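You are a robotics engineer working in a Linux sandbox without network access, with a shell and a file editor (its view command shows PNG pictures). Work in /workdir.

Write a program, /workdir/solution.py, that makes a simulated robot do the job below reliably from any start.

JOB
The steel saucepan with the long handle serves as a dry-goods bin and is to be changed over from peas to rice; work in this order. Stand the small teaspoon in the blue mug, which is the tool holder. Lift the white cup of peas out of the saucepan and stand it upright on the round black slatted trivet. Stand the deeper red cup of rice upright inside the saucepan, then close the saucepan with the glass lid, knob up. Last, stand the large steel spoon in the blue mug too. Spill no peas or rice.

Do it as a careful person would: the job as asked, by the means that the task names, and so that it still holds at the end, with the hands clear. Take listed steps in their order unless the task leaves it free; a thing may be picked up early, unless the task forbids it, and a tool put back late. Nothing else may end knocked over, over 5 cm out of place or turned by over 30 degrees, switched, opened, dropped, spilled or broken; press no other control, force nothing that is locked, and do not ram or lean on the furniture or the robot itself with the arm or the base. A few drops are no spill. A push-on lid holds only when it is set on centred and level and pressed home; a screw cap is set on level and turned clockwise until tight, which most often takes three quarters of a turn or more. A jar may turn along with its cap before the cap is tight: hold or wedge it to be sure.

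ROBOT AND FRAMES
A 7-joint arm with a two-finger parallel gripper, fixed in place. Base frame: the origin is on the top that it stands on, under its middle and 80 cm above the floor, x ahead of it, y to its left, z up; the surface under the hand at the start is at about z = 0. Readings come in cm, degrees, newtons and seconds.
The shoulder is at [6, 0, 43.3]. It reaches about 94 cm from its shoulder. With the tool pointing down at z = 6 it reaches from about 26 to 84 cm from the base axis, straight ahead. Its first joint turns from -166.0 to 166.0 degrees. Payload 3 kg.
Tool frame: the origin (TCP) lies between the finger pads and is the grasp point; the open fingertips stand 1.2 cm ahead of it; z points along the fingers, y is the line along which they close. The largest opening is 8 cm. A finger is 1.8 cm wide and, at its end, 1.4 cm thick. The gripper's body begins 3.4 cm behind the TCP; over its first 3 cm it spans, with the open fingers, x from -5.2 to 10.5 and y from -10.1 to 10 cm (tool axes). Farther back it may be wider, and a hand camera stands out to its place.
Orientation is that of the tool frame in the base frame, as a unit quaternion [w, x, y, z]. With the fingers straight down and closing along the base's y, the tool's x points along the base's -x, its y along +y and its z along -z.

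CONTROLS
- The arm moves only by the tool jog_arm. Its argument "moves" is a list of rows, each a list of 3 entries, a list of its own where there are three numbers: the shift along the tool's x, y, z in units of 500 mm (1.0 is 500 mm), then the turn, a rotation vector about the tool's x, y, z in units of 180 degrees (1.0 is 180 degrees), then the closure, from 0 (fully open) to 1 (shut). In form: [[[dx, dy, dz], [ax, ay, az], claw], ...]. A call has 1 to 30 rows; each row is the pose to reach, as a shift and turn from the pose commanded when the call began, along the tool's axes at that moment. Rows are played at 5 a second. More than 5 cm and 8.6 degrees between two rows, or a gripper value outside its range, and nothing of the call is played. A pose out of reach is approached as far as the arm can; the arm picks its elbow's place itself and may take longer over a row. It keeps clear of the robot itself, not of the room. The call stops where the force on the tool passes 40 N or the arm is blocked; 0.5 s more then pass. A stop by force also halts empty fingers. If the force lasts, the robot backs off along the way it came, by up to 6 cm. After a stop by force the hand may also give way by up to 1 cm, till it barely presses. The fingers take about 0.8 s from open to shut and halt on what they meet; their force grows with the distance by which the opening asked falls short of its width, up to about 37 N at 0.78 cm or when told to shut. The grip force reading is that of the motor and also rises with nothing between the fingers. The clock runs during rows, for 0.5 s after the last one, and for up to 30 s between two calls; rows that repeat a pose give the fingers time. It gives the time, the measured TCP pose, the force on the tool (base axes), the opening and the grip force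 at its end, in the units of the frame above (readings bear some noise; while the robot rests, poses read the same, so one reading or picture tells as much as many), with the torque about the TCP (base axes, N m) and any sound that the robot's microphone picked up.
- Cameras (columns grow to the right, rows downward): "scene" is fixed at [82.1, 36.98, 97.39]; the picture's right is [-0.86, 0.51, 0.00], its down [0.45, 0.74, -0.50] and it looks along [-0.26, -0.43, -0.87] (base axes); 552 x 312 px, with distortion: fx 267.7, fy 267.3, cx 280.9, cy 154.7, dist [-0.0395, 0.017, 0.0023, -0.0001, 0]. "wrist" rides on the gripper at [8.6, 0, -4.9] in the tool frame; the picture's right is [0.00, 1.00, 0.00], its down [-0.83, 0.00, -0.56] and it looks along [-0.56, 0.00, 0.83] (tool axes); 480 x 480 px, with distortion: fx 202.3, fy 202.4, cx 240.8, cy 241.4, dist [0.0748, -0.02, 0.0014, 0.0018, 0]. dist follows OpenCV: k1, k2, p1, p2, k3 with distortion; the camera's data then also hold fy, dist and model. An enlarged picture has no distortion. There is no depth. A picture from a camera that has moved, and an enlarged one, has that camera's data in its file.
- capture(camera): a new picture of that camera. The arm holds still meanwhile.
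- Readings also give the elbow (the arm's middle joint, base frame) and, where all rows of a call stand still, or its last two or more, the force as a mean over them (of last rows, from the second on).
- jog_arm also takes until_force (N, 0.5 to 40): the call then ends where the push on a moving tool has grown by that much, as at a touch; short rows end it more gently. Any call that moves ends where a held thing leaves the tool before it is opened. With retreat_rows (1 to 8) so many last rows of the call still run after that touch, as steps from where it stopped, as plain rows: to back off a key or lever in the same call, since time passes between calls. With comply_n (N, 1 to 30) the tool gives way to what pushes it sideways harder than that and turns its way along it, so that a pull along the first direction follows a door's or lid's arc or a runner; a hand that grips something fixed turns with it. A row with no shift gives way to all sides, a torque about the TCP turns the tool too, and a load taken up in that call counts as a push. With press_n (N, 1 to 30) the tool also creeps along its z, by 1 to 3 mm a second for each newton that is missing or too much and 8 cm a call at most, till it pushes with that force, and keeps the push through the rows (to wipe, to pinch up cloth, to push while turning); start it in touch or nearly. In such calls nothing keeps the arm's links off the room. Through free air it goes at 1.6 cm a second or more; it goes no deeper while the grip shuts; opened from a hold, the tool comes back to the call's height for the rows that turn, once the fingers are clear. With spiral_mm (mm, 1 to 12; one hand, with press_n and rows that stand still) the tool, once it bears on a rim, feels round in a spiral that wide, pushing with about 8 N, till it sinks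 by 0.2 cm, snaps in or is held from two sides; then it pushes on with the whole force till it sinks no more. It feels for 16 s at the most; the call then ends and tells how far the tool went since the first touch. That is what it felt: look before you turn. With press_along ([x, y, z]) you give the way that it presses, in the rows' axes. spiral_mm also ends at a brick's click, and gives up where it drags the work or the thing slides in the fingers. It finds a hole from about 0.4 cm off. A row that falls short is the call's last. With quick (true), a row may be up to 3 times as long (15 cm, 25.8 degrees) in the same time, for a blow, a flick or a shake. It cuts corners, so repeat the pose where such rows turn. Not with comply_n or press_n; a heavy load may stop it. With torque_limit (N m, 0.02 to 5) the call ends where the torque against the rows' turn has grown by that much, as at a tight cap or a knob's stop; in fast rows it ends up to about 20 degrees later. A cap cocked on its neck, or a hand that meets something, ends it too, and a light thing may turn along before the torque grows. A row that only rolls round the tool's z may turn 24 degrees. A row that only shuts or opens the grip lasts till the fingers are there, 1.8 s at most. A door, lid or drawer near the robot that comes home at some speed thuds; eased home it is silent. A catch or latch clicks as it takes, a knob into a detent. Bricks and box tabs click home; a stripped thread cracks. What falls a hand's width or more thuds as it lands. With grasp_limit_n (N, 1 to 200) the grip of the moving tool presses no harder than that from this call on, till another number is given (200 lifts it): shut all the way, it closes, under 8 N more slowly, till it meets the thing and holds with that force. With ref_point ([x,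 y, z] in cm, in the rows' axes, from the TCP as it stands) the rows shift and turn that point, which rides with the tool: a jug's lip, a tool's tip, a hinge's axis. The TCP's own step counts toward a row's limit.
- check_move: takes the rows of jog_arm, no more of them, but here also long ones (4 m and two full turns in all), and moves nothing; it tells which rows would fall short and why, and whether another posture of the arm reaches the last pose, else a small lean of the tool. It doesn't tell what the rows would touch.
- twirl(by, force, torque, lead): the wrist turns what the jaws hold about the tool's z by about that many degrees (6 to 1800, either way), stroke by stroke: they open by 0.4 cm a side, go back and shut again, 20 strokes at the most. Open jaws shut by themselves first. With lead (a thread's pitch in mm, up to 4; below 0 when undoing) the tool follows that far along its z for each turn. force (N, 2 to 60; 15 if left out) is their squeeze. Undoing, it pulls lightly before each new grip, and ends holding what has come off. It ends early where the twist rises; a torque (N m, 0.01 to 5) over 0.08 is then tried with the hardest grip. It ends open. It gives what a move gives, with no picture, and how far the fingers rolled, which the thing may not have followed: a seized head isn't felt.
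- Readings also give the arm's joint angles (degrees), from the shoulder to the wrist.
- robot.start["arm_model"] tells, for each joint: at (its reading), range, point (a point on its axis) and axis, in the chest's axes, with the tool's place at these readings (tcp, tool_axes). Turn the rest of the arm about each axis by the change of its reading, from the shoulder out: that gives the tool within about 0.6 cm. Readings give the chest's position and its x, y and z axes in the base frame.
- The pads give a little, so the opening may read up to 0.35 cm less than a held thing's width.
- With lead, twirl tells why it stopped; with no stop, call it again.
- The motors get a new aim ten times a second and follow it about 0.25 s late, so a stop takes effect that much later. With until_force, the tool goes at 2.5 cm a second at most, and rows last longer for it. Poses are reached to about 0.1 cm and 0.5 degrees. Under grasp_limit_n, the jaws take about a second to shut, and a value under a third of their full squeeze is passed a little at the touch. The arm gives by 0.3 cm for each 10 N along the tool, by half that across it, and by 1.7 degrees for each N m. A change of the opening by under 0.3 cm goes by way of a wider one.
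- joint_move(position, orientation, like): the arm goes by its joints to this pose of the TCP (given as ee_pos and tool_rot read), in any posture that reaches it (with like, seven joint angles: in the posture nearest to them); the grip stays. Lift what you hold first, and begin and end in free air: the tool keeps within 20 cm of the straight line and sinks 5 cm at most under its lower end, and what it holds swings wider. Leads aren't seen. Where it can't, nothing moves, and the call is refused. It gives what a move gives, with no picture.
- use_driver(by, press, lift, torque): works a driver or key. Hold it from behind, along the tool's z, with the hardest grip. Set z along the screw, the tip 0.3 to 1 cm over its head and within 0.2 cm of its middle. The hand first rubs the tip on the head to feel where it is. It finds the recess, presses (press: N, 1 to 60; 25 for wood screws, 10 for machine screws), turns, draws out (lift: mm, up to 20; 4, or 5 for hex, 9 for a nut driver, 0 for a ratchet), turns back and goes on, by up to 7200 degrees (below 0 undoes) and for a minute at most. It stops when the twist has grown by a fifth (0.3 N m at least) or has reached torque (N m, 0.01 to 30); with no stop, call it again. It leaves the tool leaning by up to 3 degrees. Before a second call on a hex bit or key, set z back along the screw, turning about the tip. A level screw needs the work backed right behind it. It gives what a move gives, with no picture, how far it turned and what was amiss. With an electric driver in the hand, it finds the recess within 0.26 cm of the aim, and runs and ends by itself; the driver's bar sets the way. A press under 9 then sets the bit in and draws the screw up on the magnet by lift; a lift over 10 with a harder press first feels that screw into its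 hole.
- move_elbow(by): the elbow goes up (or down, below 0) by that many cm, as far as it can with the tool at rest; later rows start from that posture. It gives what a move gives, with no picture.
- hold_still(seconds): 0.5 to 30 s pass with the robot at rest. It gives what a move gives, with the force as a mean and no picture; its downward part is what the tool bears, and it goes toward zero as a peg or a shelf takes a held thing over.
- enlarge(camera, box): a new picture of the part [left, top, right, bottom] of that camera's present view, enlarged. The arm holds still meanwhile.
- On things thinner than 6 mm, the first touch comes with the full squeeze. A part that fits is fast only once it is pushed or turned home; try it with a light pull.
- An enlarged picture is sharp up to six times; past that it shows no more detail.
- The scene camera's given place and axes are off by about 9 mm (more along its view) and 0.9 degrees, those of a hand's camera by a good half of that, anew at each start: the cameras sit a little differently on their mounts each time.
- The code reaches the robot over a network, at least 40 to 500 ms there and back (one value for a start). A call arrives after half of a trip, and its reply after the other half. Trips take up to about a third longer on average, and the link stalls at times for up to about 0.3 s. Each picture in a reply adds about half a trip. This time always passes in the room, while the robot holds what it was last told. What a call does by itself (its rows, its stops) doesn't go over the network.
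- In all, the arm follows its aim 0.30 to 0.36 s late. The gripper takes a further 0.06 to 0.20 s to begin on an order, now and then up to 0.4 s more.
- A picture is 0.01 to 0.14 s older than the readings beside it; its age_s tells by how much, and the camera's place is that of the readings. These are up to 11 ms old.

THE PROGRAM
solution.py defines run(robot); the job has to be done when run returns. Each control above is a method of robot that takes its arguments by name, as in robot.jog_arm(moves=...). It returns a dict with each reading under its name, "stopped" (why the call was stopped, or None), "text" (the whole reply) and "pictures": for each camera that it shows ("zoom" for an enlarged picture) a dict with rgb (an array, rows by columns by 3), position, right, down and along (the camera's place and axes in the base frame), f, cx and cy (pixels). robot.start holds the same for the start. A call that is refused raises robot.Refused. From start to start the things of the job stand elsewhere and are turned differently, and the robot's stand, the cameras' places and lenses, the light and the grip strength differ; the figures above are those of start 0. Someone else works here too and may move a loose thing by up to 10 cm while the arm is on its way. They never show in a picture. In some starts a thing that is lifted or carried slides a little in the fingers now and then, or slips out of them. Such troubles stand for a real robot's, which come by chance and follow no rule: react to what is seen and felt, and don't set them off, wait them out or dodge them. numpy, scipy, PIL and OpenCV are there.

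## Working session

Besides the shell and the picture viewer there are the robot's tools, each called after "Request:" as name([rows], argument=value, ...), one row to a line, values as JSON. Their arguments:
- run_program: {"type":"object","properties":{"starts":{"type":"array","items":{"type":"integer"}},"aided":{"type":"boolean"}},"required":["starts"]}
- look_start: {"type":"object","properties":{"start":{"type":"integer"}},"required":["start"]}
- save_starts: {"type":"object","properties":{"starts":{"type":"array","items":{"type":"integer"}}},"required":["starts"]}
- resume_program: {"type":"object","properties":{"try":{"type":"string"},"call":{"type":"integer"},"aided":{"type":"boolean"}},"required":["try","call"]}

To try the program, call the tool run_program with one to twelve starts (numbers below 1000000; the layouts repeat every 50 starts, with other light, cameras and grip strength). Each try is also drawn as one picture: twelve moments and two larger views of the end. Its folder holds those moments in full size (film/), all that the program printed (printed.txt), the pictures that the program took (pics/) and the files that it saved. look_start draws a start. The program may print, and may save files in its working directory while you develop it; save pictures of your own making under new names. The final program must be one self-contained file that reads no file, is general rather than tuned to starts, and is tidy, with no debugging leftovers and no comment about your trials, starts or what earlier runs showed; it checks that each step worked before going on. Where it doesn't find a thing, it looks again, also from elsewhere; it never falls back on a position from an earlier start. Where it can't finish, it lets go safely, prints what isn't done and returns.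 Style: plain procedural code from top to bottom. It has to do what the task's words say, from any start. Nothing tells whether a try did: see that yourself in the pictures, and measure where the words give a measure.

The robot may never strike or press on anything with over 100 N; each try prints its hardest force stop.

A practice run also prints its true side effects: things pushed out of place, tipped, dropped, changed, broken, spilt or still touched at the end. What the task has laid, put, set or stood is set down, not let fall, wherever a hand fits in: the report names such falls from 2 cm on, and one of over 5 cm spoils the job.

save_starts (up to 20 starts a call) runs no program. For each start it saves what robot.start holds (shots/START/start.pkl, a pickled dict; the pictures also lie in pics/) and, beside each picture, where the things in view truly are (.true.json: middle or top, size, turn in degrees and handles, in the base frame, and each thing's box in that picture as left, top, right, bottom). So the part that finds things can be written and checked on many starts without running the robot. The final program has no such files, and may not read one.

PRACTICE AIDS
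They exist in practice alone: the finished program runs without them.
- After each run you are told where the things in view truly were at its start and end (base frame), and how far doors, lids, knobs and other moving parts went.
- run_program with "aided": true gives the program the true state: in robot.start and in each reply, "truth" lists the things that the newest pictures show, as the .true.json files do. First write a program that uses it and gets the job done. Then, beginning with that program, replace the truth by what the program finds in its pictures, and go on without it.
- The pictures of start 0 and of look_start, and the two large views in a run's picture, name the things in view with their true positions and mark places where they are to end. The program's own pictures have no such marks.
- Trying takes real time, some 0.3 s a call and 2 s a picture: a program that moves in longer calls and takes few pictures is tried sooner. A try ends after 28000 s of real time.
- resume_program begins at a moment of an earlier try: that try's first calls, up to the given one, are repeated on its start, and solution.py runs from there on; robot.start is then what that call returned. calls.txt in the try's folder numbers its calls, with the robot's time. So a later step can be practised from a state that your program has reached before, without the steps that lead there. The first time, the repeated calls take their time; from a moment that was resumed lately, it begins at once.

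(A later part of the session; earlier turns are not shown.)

```bash
cd /workdir; cat dev/parts/6_walk.py dev/parts/7_run.py; cat dev/log.py dev/build.sh
```

```text
# ---------------------------------------------------------------- a lid beyond the hand's reach
#
# The large spoon walks it closer. Lying on the counter, it is pushed with its handle under the lid's rim; a press on
# the tip of its bowl raises the rim, and a turn swings the lid about its far edge, to the left and right by turns.

SKIRT = 8.05    # the radius of the ring on which the lid stands
TUCKED = 8.95    # from the lid's middle to the middle of the handle's round end, when that is under the rim
HANDLE_END, BOWL_BOTTOM, LEVER_POINT, BOWL_TIP = -8.9, 6.4, 9.1, 9.47    # along the large spoon
BOWL_TOP, SKIM = 1.4, 0.35    # the heights of the fingertips on the bowl, and while they push at its tip
RUN_UP, RUN_OUT = 3.3, 5.5    # how far the spoon goes forwards before a stroke and back after it
PUSH_LEAN = 26    # leaning more, the fingers would meet the tip with their ends and tilt the spoon
SHOVE = 0.005    # how far, for each degree of the swing, the handle keeps pushing in under the rim


def on_spoon(spot, along, height, lean):
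    """The pose with the fingertips' edge across a lying spoon and the fingers leaning towards its handle."""
    return fingertip_pose(spot[:3] + along * unit(spot[3]) + height * UP, wrist_yaw(spot[3], spot), lean)


def advanced(spot, far):
    """The spot of a spoon that has moved that far, handle first."""
    return spot - np.r_[far * unit(spot[3]), 0]


def swing_spots(lid, yaw, toward, swing):
    """The spoon's spots while its handle swings the lid; the bowl follows like a wheel, which never slips sideways."""
    far_edge, spots = lid[:3] + SKIRT * unit(toward), []
    for done in np.linspace(0, swing, 2 + abs(swing) // 5):
        end = far_edge - (SKIRT + TUCKED - SHOVE * abs(done)) * unit(toward + done)
        if spots:
            yaw += wrap(bearing(advanced(spots[-1], -BOWL_BOTTOM)[:3] - end) - yaw)
        spots.append(advanced(np.r_[end, yaw], HANDLE_END))
    return spots + [advanced(spots[-1], -RUN_OUT)]


def stroke_poses(waiting, spots, lean):
    """The poses that push the spoon in and step over its tip, and those that lever and swing it."""
    push_lean = min(lean, PUSH_LEAN)
    behind = BOWL_TIP + 2 * HALF_PAD * np.cos(np.radians(push_lean))
    stages = [(behind, SKIM, push_lean), (behind + 0.3, SKIM + 0.3, push_lean), (behind, BOWL_TOP + 0.6, push_lean),
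              (LEVER_POINT, BOWL_TOP + 0.6, lean)]
    pushing = [on_spoon(waiting, behind + 1, SKIM, push_lean)] + [on_spoon(spots[0], *stage) for stage in stages]
    return pushing, [on_spoon(spot, LEVER_POINT, BOWL_TOP - 0.5, lean) for spot in spots]


def useful_swings(job, lid, swings):
    """The swings that suit a lid in that place, best first, as (its place after it, bearing of its far edge, swing)."""
    others, wishes = obstacles(job, ["lid", "large spoon"]), []
    for toward, swing in product(outward(lid) + np.arange(-70, 71, 5), swings):
        after = lid[:3] + (SKIRT + SHOVE * abs(swing)) * unit(toward) - SKIRT * unit(toward + swing)
        room = gap(np.array([[*after, 9]]), others)
        on_counter = 6 < depth(job, after) < 17.5 and depth(job, lid[:3] + SKIRT * unit(toward)) > 1
        if on_counter and room > 0 and distance(after) < distance(lid) + 0.3:
            cost = distance(after) + 0.04 * (depth(job, after) - 9) ** 2 + max(0, 2 - room)
            wishes.append((cost, after, toward, swing))
    return [wish[1:] for wish in sorted(wishes, key=lambda wish: wish[0])]


def fit_stroke(job, lid, toward, swing):
    """A stroke for that swing, as (spot where the spoon waits, swing, lean of the hand); None if there is none."""
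    for heading in sorted(outward(lid) + np.arange(-39, 19, 3), key=lambda heading: abs(heading - toward)):
        tip = lid[:3] - TUCKED * unit(toward) - (LEVER_POINT - HANDLE_END) * unit(heading)
        if abs(heading - toward) > 60 or distance(tip) > 85.5:
            continue
        spots = swing_spots(lid, heading + 180, toward, swing)
        waiting = advanced(spots[0], -RUN_UP)
        room = np.min([spoon_room(job, "large spoon", spot, ["lid"]) for spot in [waiting] + spots])
        if room < 0.3 or abs(wrap(spots[-1][3] + 180 - toward - swing)) > 55:
            continue
        for lean in LEANS:
            pushing, levering = stroke_poses(waiting, spots, lean)
            poses = [levering[0], *levering[-2:], *pushing[:2], on_spoon(waiting, BOWL_BOTTOM, BOWL_TOP, lean)]
            if in_reach(*poses, spare=0.1) and clearance(job, poses, 0, ["large spoon", "lid"]) > 0.4:
                return waiting, swing, lean
    return None


def plan_stroke(job):
    """The most useful stroke after which the lid can still be swung back towards the counter's front."""
    lid, deepest = job.spots["lid"], np.inf
    inwards = int(np.sign(np.cross(unit(outward(lid)), unit(job.edge[3]))[2]))
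    for after, toward, swing in useful_swings(job, lid, (-35, -28, -21, -15, 15, 21, 28, 35)):
        stroke = depth(job, after) < deepest and fit_stroke(job, lid, toward, swing)
        if stroke:
            ways_back = (fit_stroke(job, after, *back[1:]) for back in useful_swings(job, after, [-15 * inwards]))
            if swing * inwards < 0 or distance(after) < 85 or any(ways_back):
                return stroke
            deepest = depth(job, after) - 0.3
    return None


def plan_slide_to_wait(job, goal):
    """The slide that brings the large spoon to a spot, or else nearest to it with its bowl still within reach."""
    now = job.spots["large spoon"]
    nearer = [spot for spot in spots_around(now)
              if apart(spot, goal) < apart(now, goal) - 3 and distance(advanced(spot, -BOWL_BOTTOM)) < 81]
    nearer.sort(key=lambda spot: apart(spot, goal))
    return plan_slide(job, "large spoon", [goal] * bool(abs(wrap(goal[3] - now[3])) < 100) + nearer)


def watch(job):
    """Find the lid and the spoon in one picture."""
    travel(job, on_spoon(job.spots["large spoon"], BOWL_BOTTOM, 15, 38))
    view = look(job)
    for name in ("lid", "large spoon"):
        if not sight(job, [view], name, 12, (0,)):
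            look_around_for(job, name)


def make_stroke(job, swing, lean):
    """Push the waiting spoon under the rim, lever the rim up, swing the lid and draw the spoon out again."""
    lid, waiting = job.spots["lid"], job.spots["large spoon"]
    aside = (lid - advanced(waiting, -HANDLE_END))[:3] @ unit(waiting[3] - 90) / TUCKED
    spots = swing_spots(lid, waiting[3], waiting[3] + 180 + np.degrees(np.arcsin(np.clip(aside, -1, 1))), swing)
    (behind, pushed, *step_over), (pressed, *swung, out) = stroke_poses(waiting, spots, lean)
    job.opening = 0.0
    travel(job, shifted(behind, 3 * UP))
    check_unmoved(job, "large spoon")
    lower(job, behind)
    jog(job, pushed, step=0.4, until_force=8)
    jog(job, *step_over, step=0.6)
    job.spots["large spoon"] = spots[0]
    if touch(job, pressed, 3):
        jog(job, shifted(job.tool, -0.8 * UP), step=0.15)
        jog(job, *level(job, swung), step=0.4, turn=2.5)
        jog(job, shifted(job.tool, 0.68 * UP), step=0.15)
        jog(job, *level(job, [out]), step=0.7)
        job.spots["large spoon"] = spots[-1]
    jog(job, shifted(job.tool, 1.5 * UP), step=0.3)


def walk_lid(job):
    """Make strokes until the hand reaches the lid's knob or no stroke is left."""
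    for _ in range(40):
        stroke = None if plan_knob_grasp(job) else plan_stroke(job)
        if not stroke:
            return
        (waiting, swing, lean), lid = stroke, job.spots["lid"]
        for _ in range(6):
            drag(job, "large spoon", 4, plan_slide_to_wait, waiting)
            if apart(job.spots["large spoon"], waiting) < 1.5:
                break
        watch(job)
        if apart(job.spots["large spoon"], waiting) + span(job.spots["lid"] - lid) < 2.2:
            make_stroke(job, swing, lean)
            watch(job)


# ---------------------------------------------------------------- the job

TRIES = 14


def fetch_lid(job):
    """Bring the lid to where the hand reaches its knob."""
    for _ in range(6):
        if distance(job.spots["lid"]) > 90 and not plan_lid_drag(job):
            walk_lid(job)
        if plan_knob_grasp(job):
            return
        if not plan_lid_drag(job):
            if distance(job.spots["lid"]) > 93:
                raise Trouble("the lid is out of reach, even with the large spoon")
            drag(job, "large spoon", 4, plan_slide_aside, "lid")
        drag(job, "lid", 10, plan_lid_drag)


def close_saucepan(job):
    if job.held != "lid":
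        fetch_lid(job)
        take(job, "lid", line_up(job, "lid", plan_knob_grasp), 7.0)
    set_down(job, "saucepan", LID_SEAT, 5, 7.0)
    locate(job, "lid")
    if not stands_on(job, "lid", "saucepan", LID_SEAT, 0.7):
        raise Trouble("the lid does not sit squarely on the saucepan")


def back_off(job):
    """Rise from where a step broke off, and open the fingers if they are empty."""
    if job.tool[2] < 30:
        jog(job, shifted(job.tool, 6 * UP), step=1.5)
    if not job.held:
        job.opening = 8.0
        jog(job, shifted(job.tool, (6 if job.tool[2] < 20 else 0) * UP), grasp_limit_n=FULL_GRIP)


def let_go(job):
    """Put down what the hand holds, and take the hand clear."""
    back_off(job)
    if job.held in SPOON_SCALE:
        lay_down(job)
    elif job.held:
        travel(job, shifted(job.grasp[0], 3 * UP))
        touch(job, shifted(job.grasp[0], -1.2 * UP), 4)
        release(job, job.reply["grip_width"] + 2)
        withdraw(job, 4 * UP)


def carry_out(job, step, *details):
    """Try a step until it has worked; False if it never does."""
    for attempt in range(TRIES):
        job.attempt = attempt
        try:
            if attempt:
                back_off(job)
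            if step is not survey:
                straighten_arm(job)
                if attempt % 4 == 3 and not job.held:
                    review(job)
            step(job, *details)
            return True
        except (Trouble, job.robot.Refused) as trouble:
            print(f"Trouble: {trouble}.")
    return False


def run(robot):
    job = SimpleNamespace(
        robot=robot,
        reply=None, tool=None, opening=8.0,    # the newest readings, the tool's pose, the opening asked for
        mount=np.zeros(6),                     # the hand camera's true shift and turn on its mount
        heading=None, edge=None,               # the bearing of the work place, the counter's front edge
        spots={}, in_mug=[],                   # where the things are
        held=None, load=None,                  # what the hand holds, and its bulk in the tool frame
        grasp=None, side=None,                 # the pose and spot of a cup or lid when taken; the side of a held spoon
        attempt=0)
    joints = robot.start["joint angles"]
    note(job, robot.start, joints[0] + joints[2] - joints[6])
    steps = [("looking over the counter", survey),
             ("teaspoon into the mug", stand_spoon, "teaspoon"),
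             ("pea cup onto the trivet", move_cup, "pea cup", "trivet", TRIVET_TOP, 5),
             ("rice cup into the saucepan", move_cup, "rice cup", "saucepan", PAN_FLOOR, 11),
             ("lid onto the saucepan", close_saucepan),
             ("large spoon into the mug", stand_spoon, "large spoon")]
    while steps and carry_out(job, *steps[0][1:]):
        steps.pop(0)
    if steps:
        carry_out(job, let_go)
        print(f"Not done: {', '.join(step[0] for step in steps)}.")


# ======== development wrapper (not part of the final program)
import sys as _sys, time as _time, json as _json
_LOG = open("log.txt", "w"); _J = open("joints.txt", "w"); _T = {}; _N = [0]
def L(*a):
    print(*a, file=_LOG, flush=True)
def _r(v, n=1): return np.round(np.asarray(v, float), n).tolist()
class _Spy:
    def __init__(s, robot): s._r = robot; s.start = robot.start; s.Refused = robot.Refused
    def __getattr__(s, name):
        f = getattr(s._r, name)
        def call(**k):
            r = f(**k); _N[0] += 1
            fr = _sys._getframe(1); chain = []
            while fr and len(chain) < 5: chain.append(fr.f_code.co_name); fr = fr.f_back
            chain = [c for c in chain if c not in ('jog', 'go', 'carry_out', '_run', 'run', 'w')]
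            if name == 'check_move':
                if "every row is in reach" not in r['text']: L(_N[0], 'check', chain[2:3], r['text'][:170].replace('\n', ' '))
                return r
            ch = []
            if 'joint angles' in r and name != 'capture': print(_json.dumps([_N[0], '<'.join(chain[:2]), r['ee_pos'], r['tool_rot'], r['joint angles'], r['elbow']]), file=_J, flush=True)
            for t in r.get('truth', []):
                if t['name'] in ('teaspoon', 'spoon', 'mug', 'cup of peas', 'cup of rice', 'saucepan', 'saucepan lid', 'trivet'):
                    v = (t['centre'], t['yaw'], t['tilt'])
                    o = _T.get(t['name'])
                    if o is None or np.abs(np.subtract(o[0], v[0])).max() > .15 or abs(o[2] - v[2]) > 1: ch.append(f"{t['name']}{v}".replace(' ', '')); _T[t['name']] = v
            if name == 'jog_arm':
                L(_N[0], '<'.join(chain[:2]), {a: b for a, b in k.items() if a not in ('moves', 'press_along')} or '', _r(r['ee_pos'], 2), 'F', _r(r['contact_force']), 'w', r['grip_width'], ('f%.1f' % r['finger_force'] if 0.4 < r['finger_force'] < 30 else ''), ('J%s' % np.round(r['joint angles']).astype(int).tolist() if 'travel' in chain[:1] and abs(r['joint angles'][2]) > 45 else ''), r['stopped'] or '', 'OOR' if 'out of reach' in r['text'] else '', [l for l in r['text'].split('\n') if 'sound' in l or 'heard' in l] or '', *ch)
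            else: L(_N[0], name, *ch)
            return r
        return call
def TRUE(name): return _T.get(name)
def _wrap(name, show):
    f = globals()[name]
    def w(*a, **k):
        t = _time.time(); r = f(*a, **k); L('   *', name, show(a, r), '%.1fs' % (_time.time() - t)); return r
    globals()[name] = w
_wrap('search', lambda a, r: (a[1], _r(r[0], 2), round(float(r[1]), 2)))
_wrap('read_survey', lambda a, r: (r, _r(a[0].mount, 2), _r(a[0].edge)))
_wrap('climb', lambda a, r: 0) if 0 else 0
_wrap('plan_stroke', lambda a, r: r and (_r(r[0]), r[1], r[2], _r(a[0].spots['lid'][:2])))
for _n in [n for n in list(globals()) if n.startswith('plan_') and n != 'plan_stroke']:
    _wrap(_n, lambda a, r: r and [_r(p) for p in r[1:]] if isinstance(r, list) else r)
_run = run
def run(robot):
    _run(_Spy(robot))
#!/bin/bash
cd /workdir; cat dev/parts/*.py "$@" > solution.py; python3 -m py_compile solution.py && wc -l solution.py
```

```bash
cd /workdir; cat runs/071_start65/printed.txt; ls runs/071_start65; grep -n "left the tool\|lost\|force" runs/071_start65/log.txt | cut -c1-260 | head -60
```

```text
Trouble: the fingers have lost the large spoon.
Trouble: the fingers have lost the large spoon.
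Trouble: the fingers have lost the large spoon.
Trouble: the fingers have lost the large spoon.
Trouble: the fingers have lost the large spoon.
Trouble: the fingers have lost the large spoon.
Trouble: the fingers have lost the large spoon.
Trouble: the hand finds no way to the large spoon.
Trouble: the hand finds no way to the large spoon.
Trouble: the fingers have lost the large spoon.
Trouble: the large spoon does not go down onto the mug's floor.
Trouble: the large spoon does not go down onto the mug's floor.
calls.txt
film
film.png
joints.txt
log.txt
pics
printed.txt
solution.py
35:24 lower<drag {'until_force': 5} [59.51, -0.12, 3.89] F [-0.1, 0.0, 0.2] w 0.02 f27.6    
38:26 touch<drag {'until_force': 2} [59.5, -0.24, 2.32] F [0.4, 0.0, 1.4] w 0.02 f28.2  stopped in row 13: the force on the tool changed by as much as was asked; the commanded pose now lies on the row's line, as far along as the tool got   teaspoon([54.9,0.2,0
57:41 lower<take_spoon {'until_force': 5} [51.11, 2.47, 2.37] F [0.4, -0.6, 0.0] w 0.0 f27.4    
60:43 touch<pinch_lightly {'until_force': 3} [51.2, 2.6, 1.88] F [-0.4, 0.0, 1.2] w 0.0 f28.0  stopped in row 7: the force on the tool changed by as much as was asked; the commanded pose now lies on the row's line, as far along as the tool got  
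63:46 touch<pinch_lightly {'until_force': 2} [51.15, 2.43, 1.25] F [-0.4, 0.2, 0.1] w 2.08   stopped in row 11: the force on the tool passed its limit at 40 N (the readings are from after the stop); the commanded pose is now the measured one  
80:62 touch<lower_into_mug {'until_force': 2} [60.97, -20.43, 16.0] F [-0.3, -0.4, -0.3] w 0.78 f23.4     teaspoon([62.1,-20.9,11.0],-19.0,95)
81:63 touch<lower_into_mug {'until_force': 2} [61.08, -20.23, 12.7] F [-0.3, 0.0, 2.0] w 0.78 f23.8  stopped in row 12: the force on the tool changed by as much as was asked; the commanded pose now lies on the row's line, as far along as the tool got   teaspoo
98:76 lower<take {'until_force': 5} [47.1, -14.62, 7.51] F [0.2, -0.9, 1.3] w 2.24     
111:87 lower<set_down {'until_force': 5} [31.24, 6.84, 10.33] F [0.4, 0.6, -1.0] w 0.28      cupofpeas([26.9,5.7,7.2],105.0,0)
114:89 touch<set_down {'until_force': 4} [31.35, 7.09, 8.8] F [-0.2, 0.3, -1.6] w 0.28   stopped in row 12: the force on the tool changed by as much as was asked; the commanded pose now lies on the row's line, as far along as the tool got   cupofpeas([27.1,6.0
131:104 lower<take {'until_force': 5} [31.55, -20.22, 7.56] F [0.4, -0.2, 1.0] w 2.14     
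144:115 lower<set_down {'until_force': 5} [47.07, -14.87, 9.51] F [0.1, -1.0, -1.7] w 0.29      cupofrice([47.0,-19.0,6.2],0.0,0)
147:117 touch<set_down {'until_force': 4} [47.13, -14.94, 8.08] F [0.0, 0.6, 0.1] w 0.29   stopped in row 13: the force on the tool changed by as much as was asked; the commanded pose now lies on the row's line, as far along as the tool got   cupofrice([47.1,-
162:130 lower<take {'until_force': 5} [85.43, 3.1, 4.94] F [0.4, -0.8, 0.3] w 6.99     
179:145 lower<set_down {'until_force': 5} [46.98, -19.04, 15.42] F [0.5, -0.6, -3.5] w 3.97      saucepanlid([46.9,-18.7,13.2],-107.0,8)
182:147 touch<set_down {'until_force': 4} [46.92, -18.98, 14.76] F [0.1, -0.1, -3.1] w 3.97   stopped in row 8: the force on the tool changed by as much as was asked; the commanded pose now lies on the row's line, as far along as the tool got   saucepanlid([46
199:161 lower<take_spoon {'until_force': 5} [51.56, 9.4, 2.31] F [-0.7, -0.5, 0.3] w 0.0 f26.3    
202:163 touch<pinch_lightly {'until_force': 3} [51.54, 9.46, 1.96] F [0.7, 0.1, 0.2] w 0.0 f25.9  stopped in row 5: the force on the tool changed by as much as was asked; the commanded pose now lies on the row's line, as far along as the tool got  
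205:166 touch<pinch_lightly {'until_force': 2} [51.44, 9.65, 1.24] F [-0.3, 0.5, 0.7] w 2.38   stopped in row 12: the force on the tool changed by as much as was asked; the commanded pose now lies on the row's line, as far along as the tool got  
212:173 travel<line_up  [53.59, 3.67, 35.36] F [0.8, 0.1, -0.6] w 0.01 f27.4  stopped in row 14: the held thing left the tool; the commanded pose is now the measured one  ['heard: thud'] spoon([43.6,7.3,0.9],1.0,17)
231:188 lower<take_spoon {'until_force': 5} [38.38, 7.15, 2.43] F [0.0, -0.2, -0.4] w 0.03 f22.1    
234:190 touch<pinch_lightly {'until_force': 3} [38.43, 7.36, 1.95] F [-0.4, -0.3, 1.9] w 0.03 f22.1  stopped in row 6: the force on the tool changed by as much as was asked; the commanded pose now lies on the row's line, as far along as the tool got   spoon([4
237:193 touch<pinch_lightly {'until_force': 2} [38.5, 7.22, 1.24] F [-0.6, -0.5, 0.5] w 2.38   stopped in row 12: the force on the tool changed by as much as was asked; the commanded pose now lies on the row's line, as far along as the tool got  
240:196 pinch_lightly<take_spoon  [38.58, 7.19, 1.27] F [-0.3, -0.3, 0.6] w 1.14 f2.5  stopped in row 4: the force on the tool passed its limit at 40 N (the readings are from after the stop); the commanded pose is now the measured one  
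254:208 lower<take_spoon {'until_force': 5} [38.64, 7.37, 2.69] F [0.0, 0.4, 0.7] w 0.01 f27.5    
257:210 touch<pinch_lightly {'until_force': 3} [38.82, 7.36, 2.01] F [0.3, 0.6, 0.9] w 0.01 f27.6  stopped in row 6: the force on the tool changed by as much as was asked; the commanded pose now lies on the row's line, as far along as the tool got   spoon([43.
260:213 touch<pinch_lightly {'until_force': 2} [38.66, 7.3, 1.23] F [0.3, -0.2, 1.0] w 2.39   stopped in row 12: the force on the tool changed by as much as was asked; the commanded pose now lies on the row's line, as far along as the tool got  
266:219 take_spoon<stand_spoon  [38.52, 7.31, 3.5] F [-0.2, -0.4, -0.7] w 1.05   stopped in row 5: the held thing left the tool; the commanded pose is now the measured one   spoon([43.2,7.5,0.9],3.0,17)
300:244 lower<take_spoon {'until_force': 5} [38.24, 7.06, 2.4] F [-0.3, -0.7, -0.1] w 0.0 f28.0    
303:246 touch<pinch_lightly {'until_force': 3} [38.11, 7.27, 1.96] F [0.2, -0.2, 1.4] w 0.0 f28.1  stopped in row 6: the force on the tool changed by as much as was asked; the commanded pose now lies on the row's line, as far along as the tool got   spoon([43.
306:249 touch<pinch_lightly {'until_force': 2} [38.04, 7.22, 1.22] F [0.4, -0.5, 0.6] w 2.4   stopped in row 12: the force on the tool changed by as much as was asked; the commanded pose now lies on the row's line, as far along as the tool got  
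321:262 lower<take_spoon {'until_force': 5} [38.03, 6.97, 2.4] F [0.0, -0.2, -0.1] w 0.0 f26.2    
324:264 touch<pinch_lightly {'until_force': 3} [38.0, 7.0, 1.93] F [0.8, -0.3, 0.5] w 0.0 f25.4  stopped in row 5: the force on the tool changed by as much as was asked; the commanded pose now lies on the row's line, as far along as the tool got  
327:267 touch<pinch_lightly {'until_force': 2} [38.01, 7.06, 1.23] F [-0.1, 0.3, 0.6] w 2.4   stopped in row 13: the force on the tool changed by as much as was asked; the commanded pose now lies on the row's line, as far along as the tool got  
333:273 take_spoon<stand_spoon  [37.92, 7.05, 3.52] F [0.7, 0.3, -0.4] w 1.07   stopped in row 5: the held thing left the tool; the commanded pose is now the measured one   spoon([42.9,7.3,0.9],2.0,0)
346:284 lower<take_spoon {'until_force': 5} [37.55, 7.17, 2.22] F [0.6, -0.6, -0.5] w 0.0 f27.5    
349:286 touch<pinch_lightly {'until_force': 3} [37.65, 7.09, 1.96] F [0.7, 0.6, 0.4] w 0.0 f27.8  stopped in row 5: the force on the tool changed by as much as was asked; the commanded pose now lies on the row's line, as far along as the tool got  
352:289 touch<pinch_lightly {'until_force': 2} [37.72, 7.06, 1.22] F [-0.6, -0.1, 0.6] w 2.39   stopped in row 12: the force on the tool changed by as much as was asked; the commanded pose now lies on the row's line, as far along as the tool got  
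355:292 pinch_lightly<take_spoon  [37.76, 7.13, 1.24] F [0.4, -0.4, 0.0] w 2.13   stopped in row 4: the held thing left the tool; the commanded pose is now the measured one  
358:295 take_spoon<stand_spoon  [37.74, 7.17, 3.21] F [-0.7, 0.1, 0.1] w 1.06   stopped in row 5: the held thing left the tool; the commanded pose is now the measured one   spoon([42.7,7.6,0.9],4.0,0)
371:306 lower<take_spoon {'until_force': 5} [37.67, 7.13, 2.32] F [-0.6, -0.1, 1.1] w 0.0 f28.5    
374:308 touch<pinch_lightly {'until_force': 3} [37.65, 7.23, 1.98] F [-0.5, 0.6, 1.2] w 0.0 f28.6  stopped in row 4: the force on the tool changed by as much as was asked; the commanded pose now lies on the row's line, as far along as the tool got  
377:311 touch<pinch_lightly {'until_force': 2} [37.61, 7.17, 1.26] F [0.3, -0.5, -0.1] w 2.38   stopped in row 12: the force on the tool changed by as much as was asked; the commanded pose now lies on the row's line, as far along as the tool got  
452:367 lower<take_spoon {'until_force': 5} [37.55, 7.23, 2.3] F [1.0, -0.3, -0.1] w 0.01 f26.7    
455:369 touch<pinch_lightly {'until_force': 3} [37.43, 7.12, 1.94] F [0.7, -0.3, 0.6] w 0.01 f26.5  stopped in row 6: the force on the tool changed by as much as was asked; the commanded pose now lies on the row's line, as far along as the tool got   spoon([42
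458:372 touch<pinch_lightly {'until_force': 2} [37.38, 7.05, 1.24] F [0.4, 0.0, -0.5] w 2.4   stopped in row 12: the force on the tool changed by as much as was asked; the commanded pose now lies on the row's line, as far along as the tool got  
477:386 lower<drag {'until_force': 5} [48.95, 7.38, 3.8] F [-0.6, -0.3, 0.5] w 0.01 f26.4    
480:388 touch<drag {'until_force': 2} [48.92, 7.29, 2.02] F [0.9, -0.3, 0.9] w 0.01 f26.5     spoon([42.6,7.2,0.9],3.0,13)
497:398 lower<drag {'until_force': 5} [48.99, 7.37, 4.09] F [-0.6, -0.9, 0.1] w 0.01 f28.3    
500:400 touch<drag {'until_force': 2} [48.81, 7.26, 2.03] F [0.9, -0.5, 0.1] w 0.01 f28.3  stopped in row 16: the force on the tool changed by as much as was asked; the commanded pose now lies on the row's line, as far along as the tool got   spoon([42.6,7.2,0
519:415 lower<take_spoon {'until_force': 5} [41.49, 7.81, 2.18] F [-1.1, 0.5, -0.7] w 0.0 f27.9    
522:417 touch<pinch_lightly {'until_force': 3} [41.43, 7.74, 1.97] F [0.4, 0.9, 0.1] w 0.0 f27.8  stopped in row 5: the force on the tool changed by as much as was asked; the commanded pose now lies on the row's line, as far along as the tool got   spoon([46.5
525:420 touch<pinch_lightly {'until_force': 2} [41.35, 7.7, 1.24] F [0.8, -0.5, 1.6] w 2.4   stopped in row 12: the force on the tool changed by as much as was asked; the commanded pose now lies on the row's line, as far along as the tool got  
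542:436 touch<lower_into_mug {'until_force': 2} [63.53, -20.39, 24.74] F [0.1, 0.1, -1.3] w 1.02      spoon([65.0,-20.9,18.8],-22.0,98)
543:437 touch<lower_into_mug {'until_force': 2} [63.26, -20.48, 20.03] F [0.3, -0.1, -0.7] w 1.02   stopped in row 15: the force on the tool changed by as much as was asked; the commanded pose now lies on the row's line, as far along as the tool got   teaspoon
548:442 touch<lay_down {'until_force': 4} [62.47, 0.01, 12.45] F [0.1, 0.2, -0.3] w 1.02      spoon([59.7,1.6,7.3],151.0,51)
550:444 lay_down<stand_spoon {'until_force': 10} [62.58, 0.13, 1.56] F [0.4, -0.4, -0.1] w 1.08 f3.0     spoon([58.6,2.4,1.0],150.0,4)
568:458 lower<take_spoon {'until_force': 5} [63.06, -0.29, 2.38] F [0.2, -1.2, 0.0] w 0.01 f27.8    
571:460 touch<pinch_lightly {'until_force': 3} [63.03, -0.2, 1.94] F [-1.2, -0.4, 1.4] w 0.01 f27.3  stopped in row 5: the force on the tool changed by as much as was asked; the commanded pose now lies on the row's line, as far along as the tool got  
574:463 touch<pinch_lightly {'until_force': 2} [63.07, -0.25, 1.24] F [0.6, -0.8, 0.6] w 2.41   stopped in row 12: the force on the tool changed by as much as was asked; the commanded pose now lies on the row's line, as far along as the tool got  
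```

```bash
cd /workdir; for s in 76 60 65; do echo == $s; grep -n "40" runs/071_start$s/calls.txt | grep -i "stop\|force" | head -5 | cut -c1-250; grep -n "passed\|40 N\|over" runs/071_start$s/log.txt | cut -c1-250 | head; done; tail -5 runs/071_start63/log.txt | cut -c1-250; grep -n "teaspoon(" runs/071_start63/log.txt | tail -3 | cut -c1-250
```

```text
== 76
2:2 overlook<survey  [47.3, -8.15, 43.01] F [0.3, -0.1, 0.4] w 7.96     
4:4 overlook<survey  [57.55, 9.21, 41.9] F [0.0, -0.3, -0.4] w 7.96     
6:6 overlook<survey  [47.64, 4.82, 43.18] F [-0.3, -0.2, 0.6] w 7.96     
8:8 overlook<survey  [47.25, -16.03, 43.25] F [-0.2, -0.3, -0.1] w 7.96     
10:10 overlook<survey  [59.44, -18.15, 41.7] F [0.0, -0.7, -0.1] w 7.96     
12:12 overlook<survey  [51.26, -7.97, 42.08] F [0.3, 0.3, 0.2] w 7.96     
14:14 overlook<survey  [73.8, -1.16, 37.94] F [-0.5, 1.1, 0.2] w 7.96     
68:55 touch<pinch_lightly {'until_force': 2} [44.53, 7.06, 1.25] F [0.2, -1.2, 0.9] w 2.11   stopped in row 11: the force on the tool passed its limit at 40 N (the readings are from after the stop); the commanded pose is now the measured one  
== 60
2:2 overlook<survey  [42.07, -22.99, 42.71] F [0.3, 0.7, 0.8] w 8.01     
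4:4 overlook<survey  [57.09, 8.43, 42.53] F [-0.7, 0.7, 0.9] w 8.01     
6:6 overlook<survey  [47.87, 4.21, 43.09] F [0.2, -0.4, 0.4] w 8.01     
8:8 overlook<survey  [46.97, -17.08, 42.75] F [-0.4, 0.6, 0.2] w 8.01     
10:10 overlook<survey  [59.15, -18.73, 42.23] F [-0.1, 0.1, -0.5] w 8.01     
12:12 overlook<survey  [51.17, -9.0, 41.88] F [-0.6, 0.4, -0.2] w 8.01     
14:14 overlook<survey  [74.07, -2.18, 37.74] F [0.1, -0.5, 0.3] w 8.01     
64:47 pinch_lightly<take_spoon  [81.15, 2.75, 1.21] F [-0.4, 0.8, -0.3] w 1.7   stopped in row 1: the force on the tool passed its limit at 40 N (the readings are from after the stop); the commanded pose is now the measured one  
== 65
2:2 overlook<survey  [48.03, -1.31, 43.09] F [0.6, 0.1, -0.1] w 7.97     
4:4 overlook<survey  [57.67, 6.94, 42.0] F [-0.1, -0.7, 0.4] w 7.97     
6:6 overlook<survey  [47.96, 3.03, 43.02] F [0.2, 0.2, -0.5] w 7.97     
8:8 overlook<survey  [46.76, -18.06, 43.15] F [0.5, 0.3, 0.0] w 7.97     
10:10 overlook<survey  [58.4, -20.33, 41.96] F [-0.7, -0.5, 0.3] w 7.97     
12:12 overlook<survey  [51.02, -10.21, 41.91] F [0.2, 0.2, 0.4] w 7.97     
14:14 overlook<survey  [74.01, -4.3, 37.92] F [-0.6, -0.1, -0.4] w 7.97     
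63:46 touch<pinch_lightly {'until_force': 2} [51.15, 2.43, 1.25] F [-0.4, 0.2, 0.1] w 2.08   stopped in row 11: the force on the tool passed its limit at 40 N (the readings are from after the stop); the commanded pose is now the measured one  
240:196 pinch_lightly<take_spoon  [38.58, 7.19, 1.27] F [-0.3, -0.3, 0.6] w 1.14 f2.5  stopped in row 4: the force on the tool passed its limit at 40 N (the readings are from after the stop); the commanded pose is now the measured one  
272:225 overlook<review  [48.06, 3.13, 43.15] F [1.2, 0.1, -0.4] w 7.99     
184 withdraw<stand_spoon  [70.61, -19.63, 18.91] F [-0.2, -0.5, 0.2] w 3.05      teaspoon([73.1,-20.6,6.8],-21.0,122) spoon([72.7,-20.4,8.9],-18.0,124)
185 withdraw<stand_spoon  [70.64, -19.72, 27.12] F [0.2, -0.7, -0.4] w 7.96     
186 capture
   * search ('large spoon', [80.25, -21.41, 0.0, 262.68], 0.32) 3.6s
   * search ('large spoon', [81.53, -23.09, 1.86, 83.43], 0.33) 2.5s
54:45 touch<lower_into_mug {'until_force': 2} [71.93, -20.05, 12.16] F [-0.7, 0.7, 1.1] w 0.76 f23.6  stopped in row 13: the force on the tool changed by as much as was asked; the commanded pose now lies on the row's line, as far along as the tool go
57:47 release<stand_spoon {'grasp_limit_n': 200} [71.93, -20.05, 12.16] F [-0.6, -0.4, -0.2] w 3.03      teaspoon([72.4,-20.2,7.4],-18.0,109)
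220:184 withdraw<stand_spoon  [70.61, -19.63, 18.91] F [-0.2, -0.5, 0.2] w 3.05      teaspoon([73.1,-20.6,6.8],-21.0,122) spoon([72.7,-20.4,8.9],-18.0,124)
```

```bash
cd /workdir; sed -n '205,275p' runs/071_start65/log.txt | sed 's/the commanded pose.*got//; s/(the readings.*one//; s/the commanded pose is now the measured one//' | cut -c1-230
```

```text
166 touch<pinch_lightly {'until_force': 2} [51.44, 9.65, 1.24] F [-0.3, 0.5, 0.7] w 2.38   stopped in row 12: the force on the tool changed by as much as was asked;   
167 pinch_lightly<take_spoon  [51.44, 9.65, 1.24] F [-1.2, 0.2, 0.4] w 1.13 f2.2    
168 take_spoon<stand_spoon  [51.53, 9.64, 13.78] F [0.2, -0.4, -0.9] w 1.13 f2.2     spoon([54.3,9.3,7.9],-7.0,58)
169 grip<tighten {'grasp_limit_n': 10} [51.53, 9.65, 13.77] F [-0.1, 0.3, -0.5] w 1.11 f14.5    
170 grip<tighten {'grasp_limit_n': 200} [51.52, 9.65, 13.77] F [-0.1, -0.7, -0.6] w 1.03     
171 take_spoon<stand_spoon  [51.46, 9.66, 15.82] F [0.0, 1.3, -0.4] w 1.03      spoon([54.2,9.3,10.0],-7.0,58)
   * plan_into_mug [[62.0, -20.6, 32.5, 159.8, -41.9, 0.0], [62.0, -20.6, 15.3, 159.8, -41.9, 0.0], [62.0, -20.6, 13.8, 159.8, -41.9, 0.0]] 0.5s
173 travel<line_up  [53.59, 3.67, 35.36] F [0.8, 0.1, -0.6] w 0.01 f27.4  stopped in row 14: the held thing left the tool;   ['heard: thud'] spoon([43.6,7.3,0.9],1.0,17)
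174 back_off {'grasp_limit_n': 200} [53.53, 3.8, 35.37] F [0.7, 0.2, -0.1] w 7.97     
   * plan_pinch [[51.4, 9.6, 1.2, -7.4, 0.0, 0.0]] 0.8s
   * plan_pinch [[51.4, 9.6, 1.2, -7.4, 0.0, 0.0]] 0.3s
177 travel<line_up  [51.53, 9.76, 10.96] F [-0.7, 0.0, 0.6] w 7.97     
178 move_elbow
179 capture
   * search ('large spoon', [43.78, 7.25, 0.0, 0.55], 0.57) 2.0s
   * search ('large spoon', [44.63, 6.85, 1.86, 2.82], 0.5) 1.9s
   * plan_pinch [[38.5, 7.2, 1.2, 180.6, 0.0, 0.0]] 1.3s
181 travel<line_up  [42.53, 7.93, 11.42] F [-0.7, 0.9, 0.1] w 7.97     
182 travel<line_up  [38.64, 7.14, 11.22] F [-0.9, 0.2, -0.3] w 7.97     
183 move_elbow
184 capture
   * search ('large spoon', [43.8, 7.28, 0.0, -0.38], 0.5) 1.6s
   * search ('large spoon', [43.68, 7.28, 1.86, -0.18], 0.43) 2.0s
   * plan_pinch [[38.5, 7.3, 1.2, 179.6, 0.0, 0.0]] 1.3s
186 travel<line_up  [38.48, 7.34, 11.21] F [0.0, -0.2, -0.7] w 7.97     
187 take_spoon<stand_spoon {'grasp_limit_n': 200} [38.46, 7.35, 11.19] F [0.2, 1.0, 0.0] w 0.03 f22.1    
188 lower<take_spoon {'until_force': 5} [38.38, 7.15, 2.43] F [0.0, -0.2, -0.4] w 0.03 f22.1    
189 capture
   * search ('large spoon', [43.8, 7.28, 0.0, 0.38], 0.35) 2.1s
190 touch<pinch_lightly {'until_force': 3} [38.43, 7.36, 1.95] F [-0.4, -0.3, 1.9] w 0.03 f22.1  stopped in row 6: the force on the tool changed by as much as was asked;    spoon([43.6,7.6,0.9],1.0,1)
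191 pinch_lightly<take_spoon  [38.49, 7.48, 2.47] F [0.0, -0.2, 0.8] w 0.03 f21.6    
192 pinch_lightly<take_spoon  [38.49, 7.47, 2.47] F [-0.3, -0.1, -0.2] w 2.38     
193 touch<pinch_lightly {'until_force': 2} [38.5, 7.22, 1.24] F [-0.6, -0.5, 0.5] w 2.38   stopped in row 12: the force on the tool changed by as much as was asked;   
194 pinch_lightly<take_spoon  [38.6, 7.17, 1.25] F [-0.3, 0.2, 0.5] w 1.14 f1.9     spoon([43.7,7.3,0.9],1.0,1)
195 pinch_lightly<take_spoon  [38.6, 7.18, 1.25] F [-0.6, -0.2, 0.4] w 2.16     
196 pinch_lightly<take_spoon  [38.58, 7.19, 1.27] F [-0.3, -0.3, 0.6] w 1.14 f2.5  stopped in row 4: the force on the tool passed its limit at 40 N   
197 take_spoon<stand_spoon  [38.53, 7.11, 13.62] F [-0.2, 0.7, -0.1] w 1.06      spoon([43.5,7.6,0.9],2.0,14)
198 back_off  [38.53, 7.15, 19.52] F [0.6, 0.2, -0.1] w 1.06     
199 back_off {'grasp_limit_n': 200} [38.52, 7.3, 25.72] F [0.5, -0.5, -0.3] w 7.99     
   * plan_pinch [[38.5, 7.3, 1.2, 179.6, 0.0, 0.0]] 0.2s
   * plan_pinch [[38.5, 7.3, 1.2, 179.6, 0.0, 0.0]] 0.2s
202 travel<line_up  [38.34, 7.18, 10.86] F [0.0, 1.2, 0.0] w 7.99     
203 move_elbow
204 capture
   * search ('large spoon', [43.98, 7.61, 0.0, 3.06], 0.5) 1.6s
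   * search ('large spoon', [43.65, 7.6, 1.86, 3.07], 0.42) 1.6s
   * plan_pinch [[38.7, 7.3, 1.2, 183.1, 0.0, 0.0]] 1.3s
206 travel<line_up  [38.77, 7.3, 11.31] F [-0.9, -0.6, 0.3] w 7.99     
207 take_spoon<stand_spoon {'grasp_limit_n': 200} [38.68, 7.39, 11.32] F [0.1, -0.3, -0.1] w 0.01 f28.3    
208 lower<take_spoon {'until_force': 5} [38.64, 7.37, 2.69] F [0.0, 0.4, 0.7] w 0.01 f27.5    
209 capture
   * search ('large spoon', [43.73, 7.58, 0.0, 2.5], 0.39) 1.5s
210 touch<pinch_lightly {'until_force': 3} [38.82, 7.36, 2.01] F [0.3, 0.6, 0.9] w 0.01 f27.6  stopped in row 6: the force on the tool changed by as much as was asked;    spoon([43.5,7.4,0.9],2.0,3)
211 pinch_lightly<take_spoon  [38.89, 7.35, 2.64] F [0.2, -0.6, 0.0] w 0.01 f27.9    
212 pinch_lightly<take_spoon  [38.89, 7.35, 2.64] F [-0.2, -0.7, -0.3] w 2.39     
213 touch<pinch_lightly {'until_force': 2} [38.66, 7.3, 1.23] F [0.3, -0.2, 1.0] w 2.39   stopped in row 12: the force on the tool changed by as much as was asked;   
214 pinch_lightly<take_spoon  [38.57, 7.31, 1.25] F [0.0, 0.1, 0.8] w 1.16 f1.8    
215 pinch_lightly<take_spoon  [38.57, 7.31, 1.25] F [0.3, 0.0, -0.2] w 2.15     
216 pinch_lightly<take_spoon  [38.57, 7.31, 1.24] F [-0.2, 0.2, -0.3] w 1.13     
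217 pinch_lightly<take_spoon  [38.57, 7.31, 1.24] F [-0.2, -0.6, 0.2] w 2.15     
218 pinch_lightly<take_spoon  [38.57, 7.31, 1.24] F [0.3, 0.0, 0.7] w 1.13 f3.3    
219 take_spoon<stand_spoon  [38.52, 7.31, 3.5] F [-0.2, -0.4, -0.7] w 1.05   stopped in row 5: the held thing left the tool;    spoon([43.2,7.5,0.9],3.0,17)
220 back_off  [38.47, 7.35, 9.53] F [0.3, -0.3, -0.4] w 1.05     
221 back_off {'grasp_limit_n': 200} [38.5, 7.23, 15.41] F [0.5, 0.3, 0.7] w 7.99     
222 travel<review  [42.68, 0.6, 43.07] F [-0.4, 0.0, -0.2] w 7.99     
223 travel<review  [48.97, -9.66, 42.97] F [0.4, -0.5, 0.2] w 7.99  J[-62, -27, 46, 138, 21, 63, -18]   
224 move_elbow
225 overlook<review  [48.06, 3.13, 43.15] F [1.2, 0.1, -0.4] w 7.99     
226 capture
227 overlook<review  [46.09, -18.34, 43.12] F [-0.2, 0.1, -0.3] w 7.99     
228 capture
```

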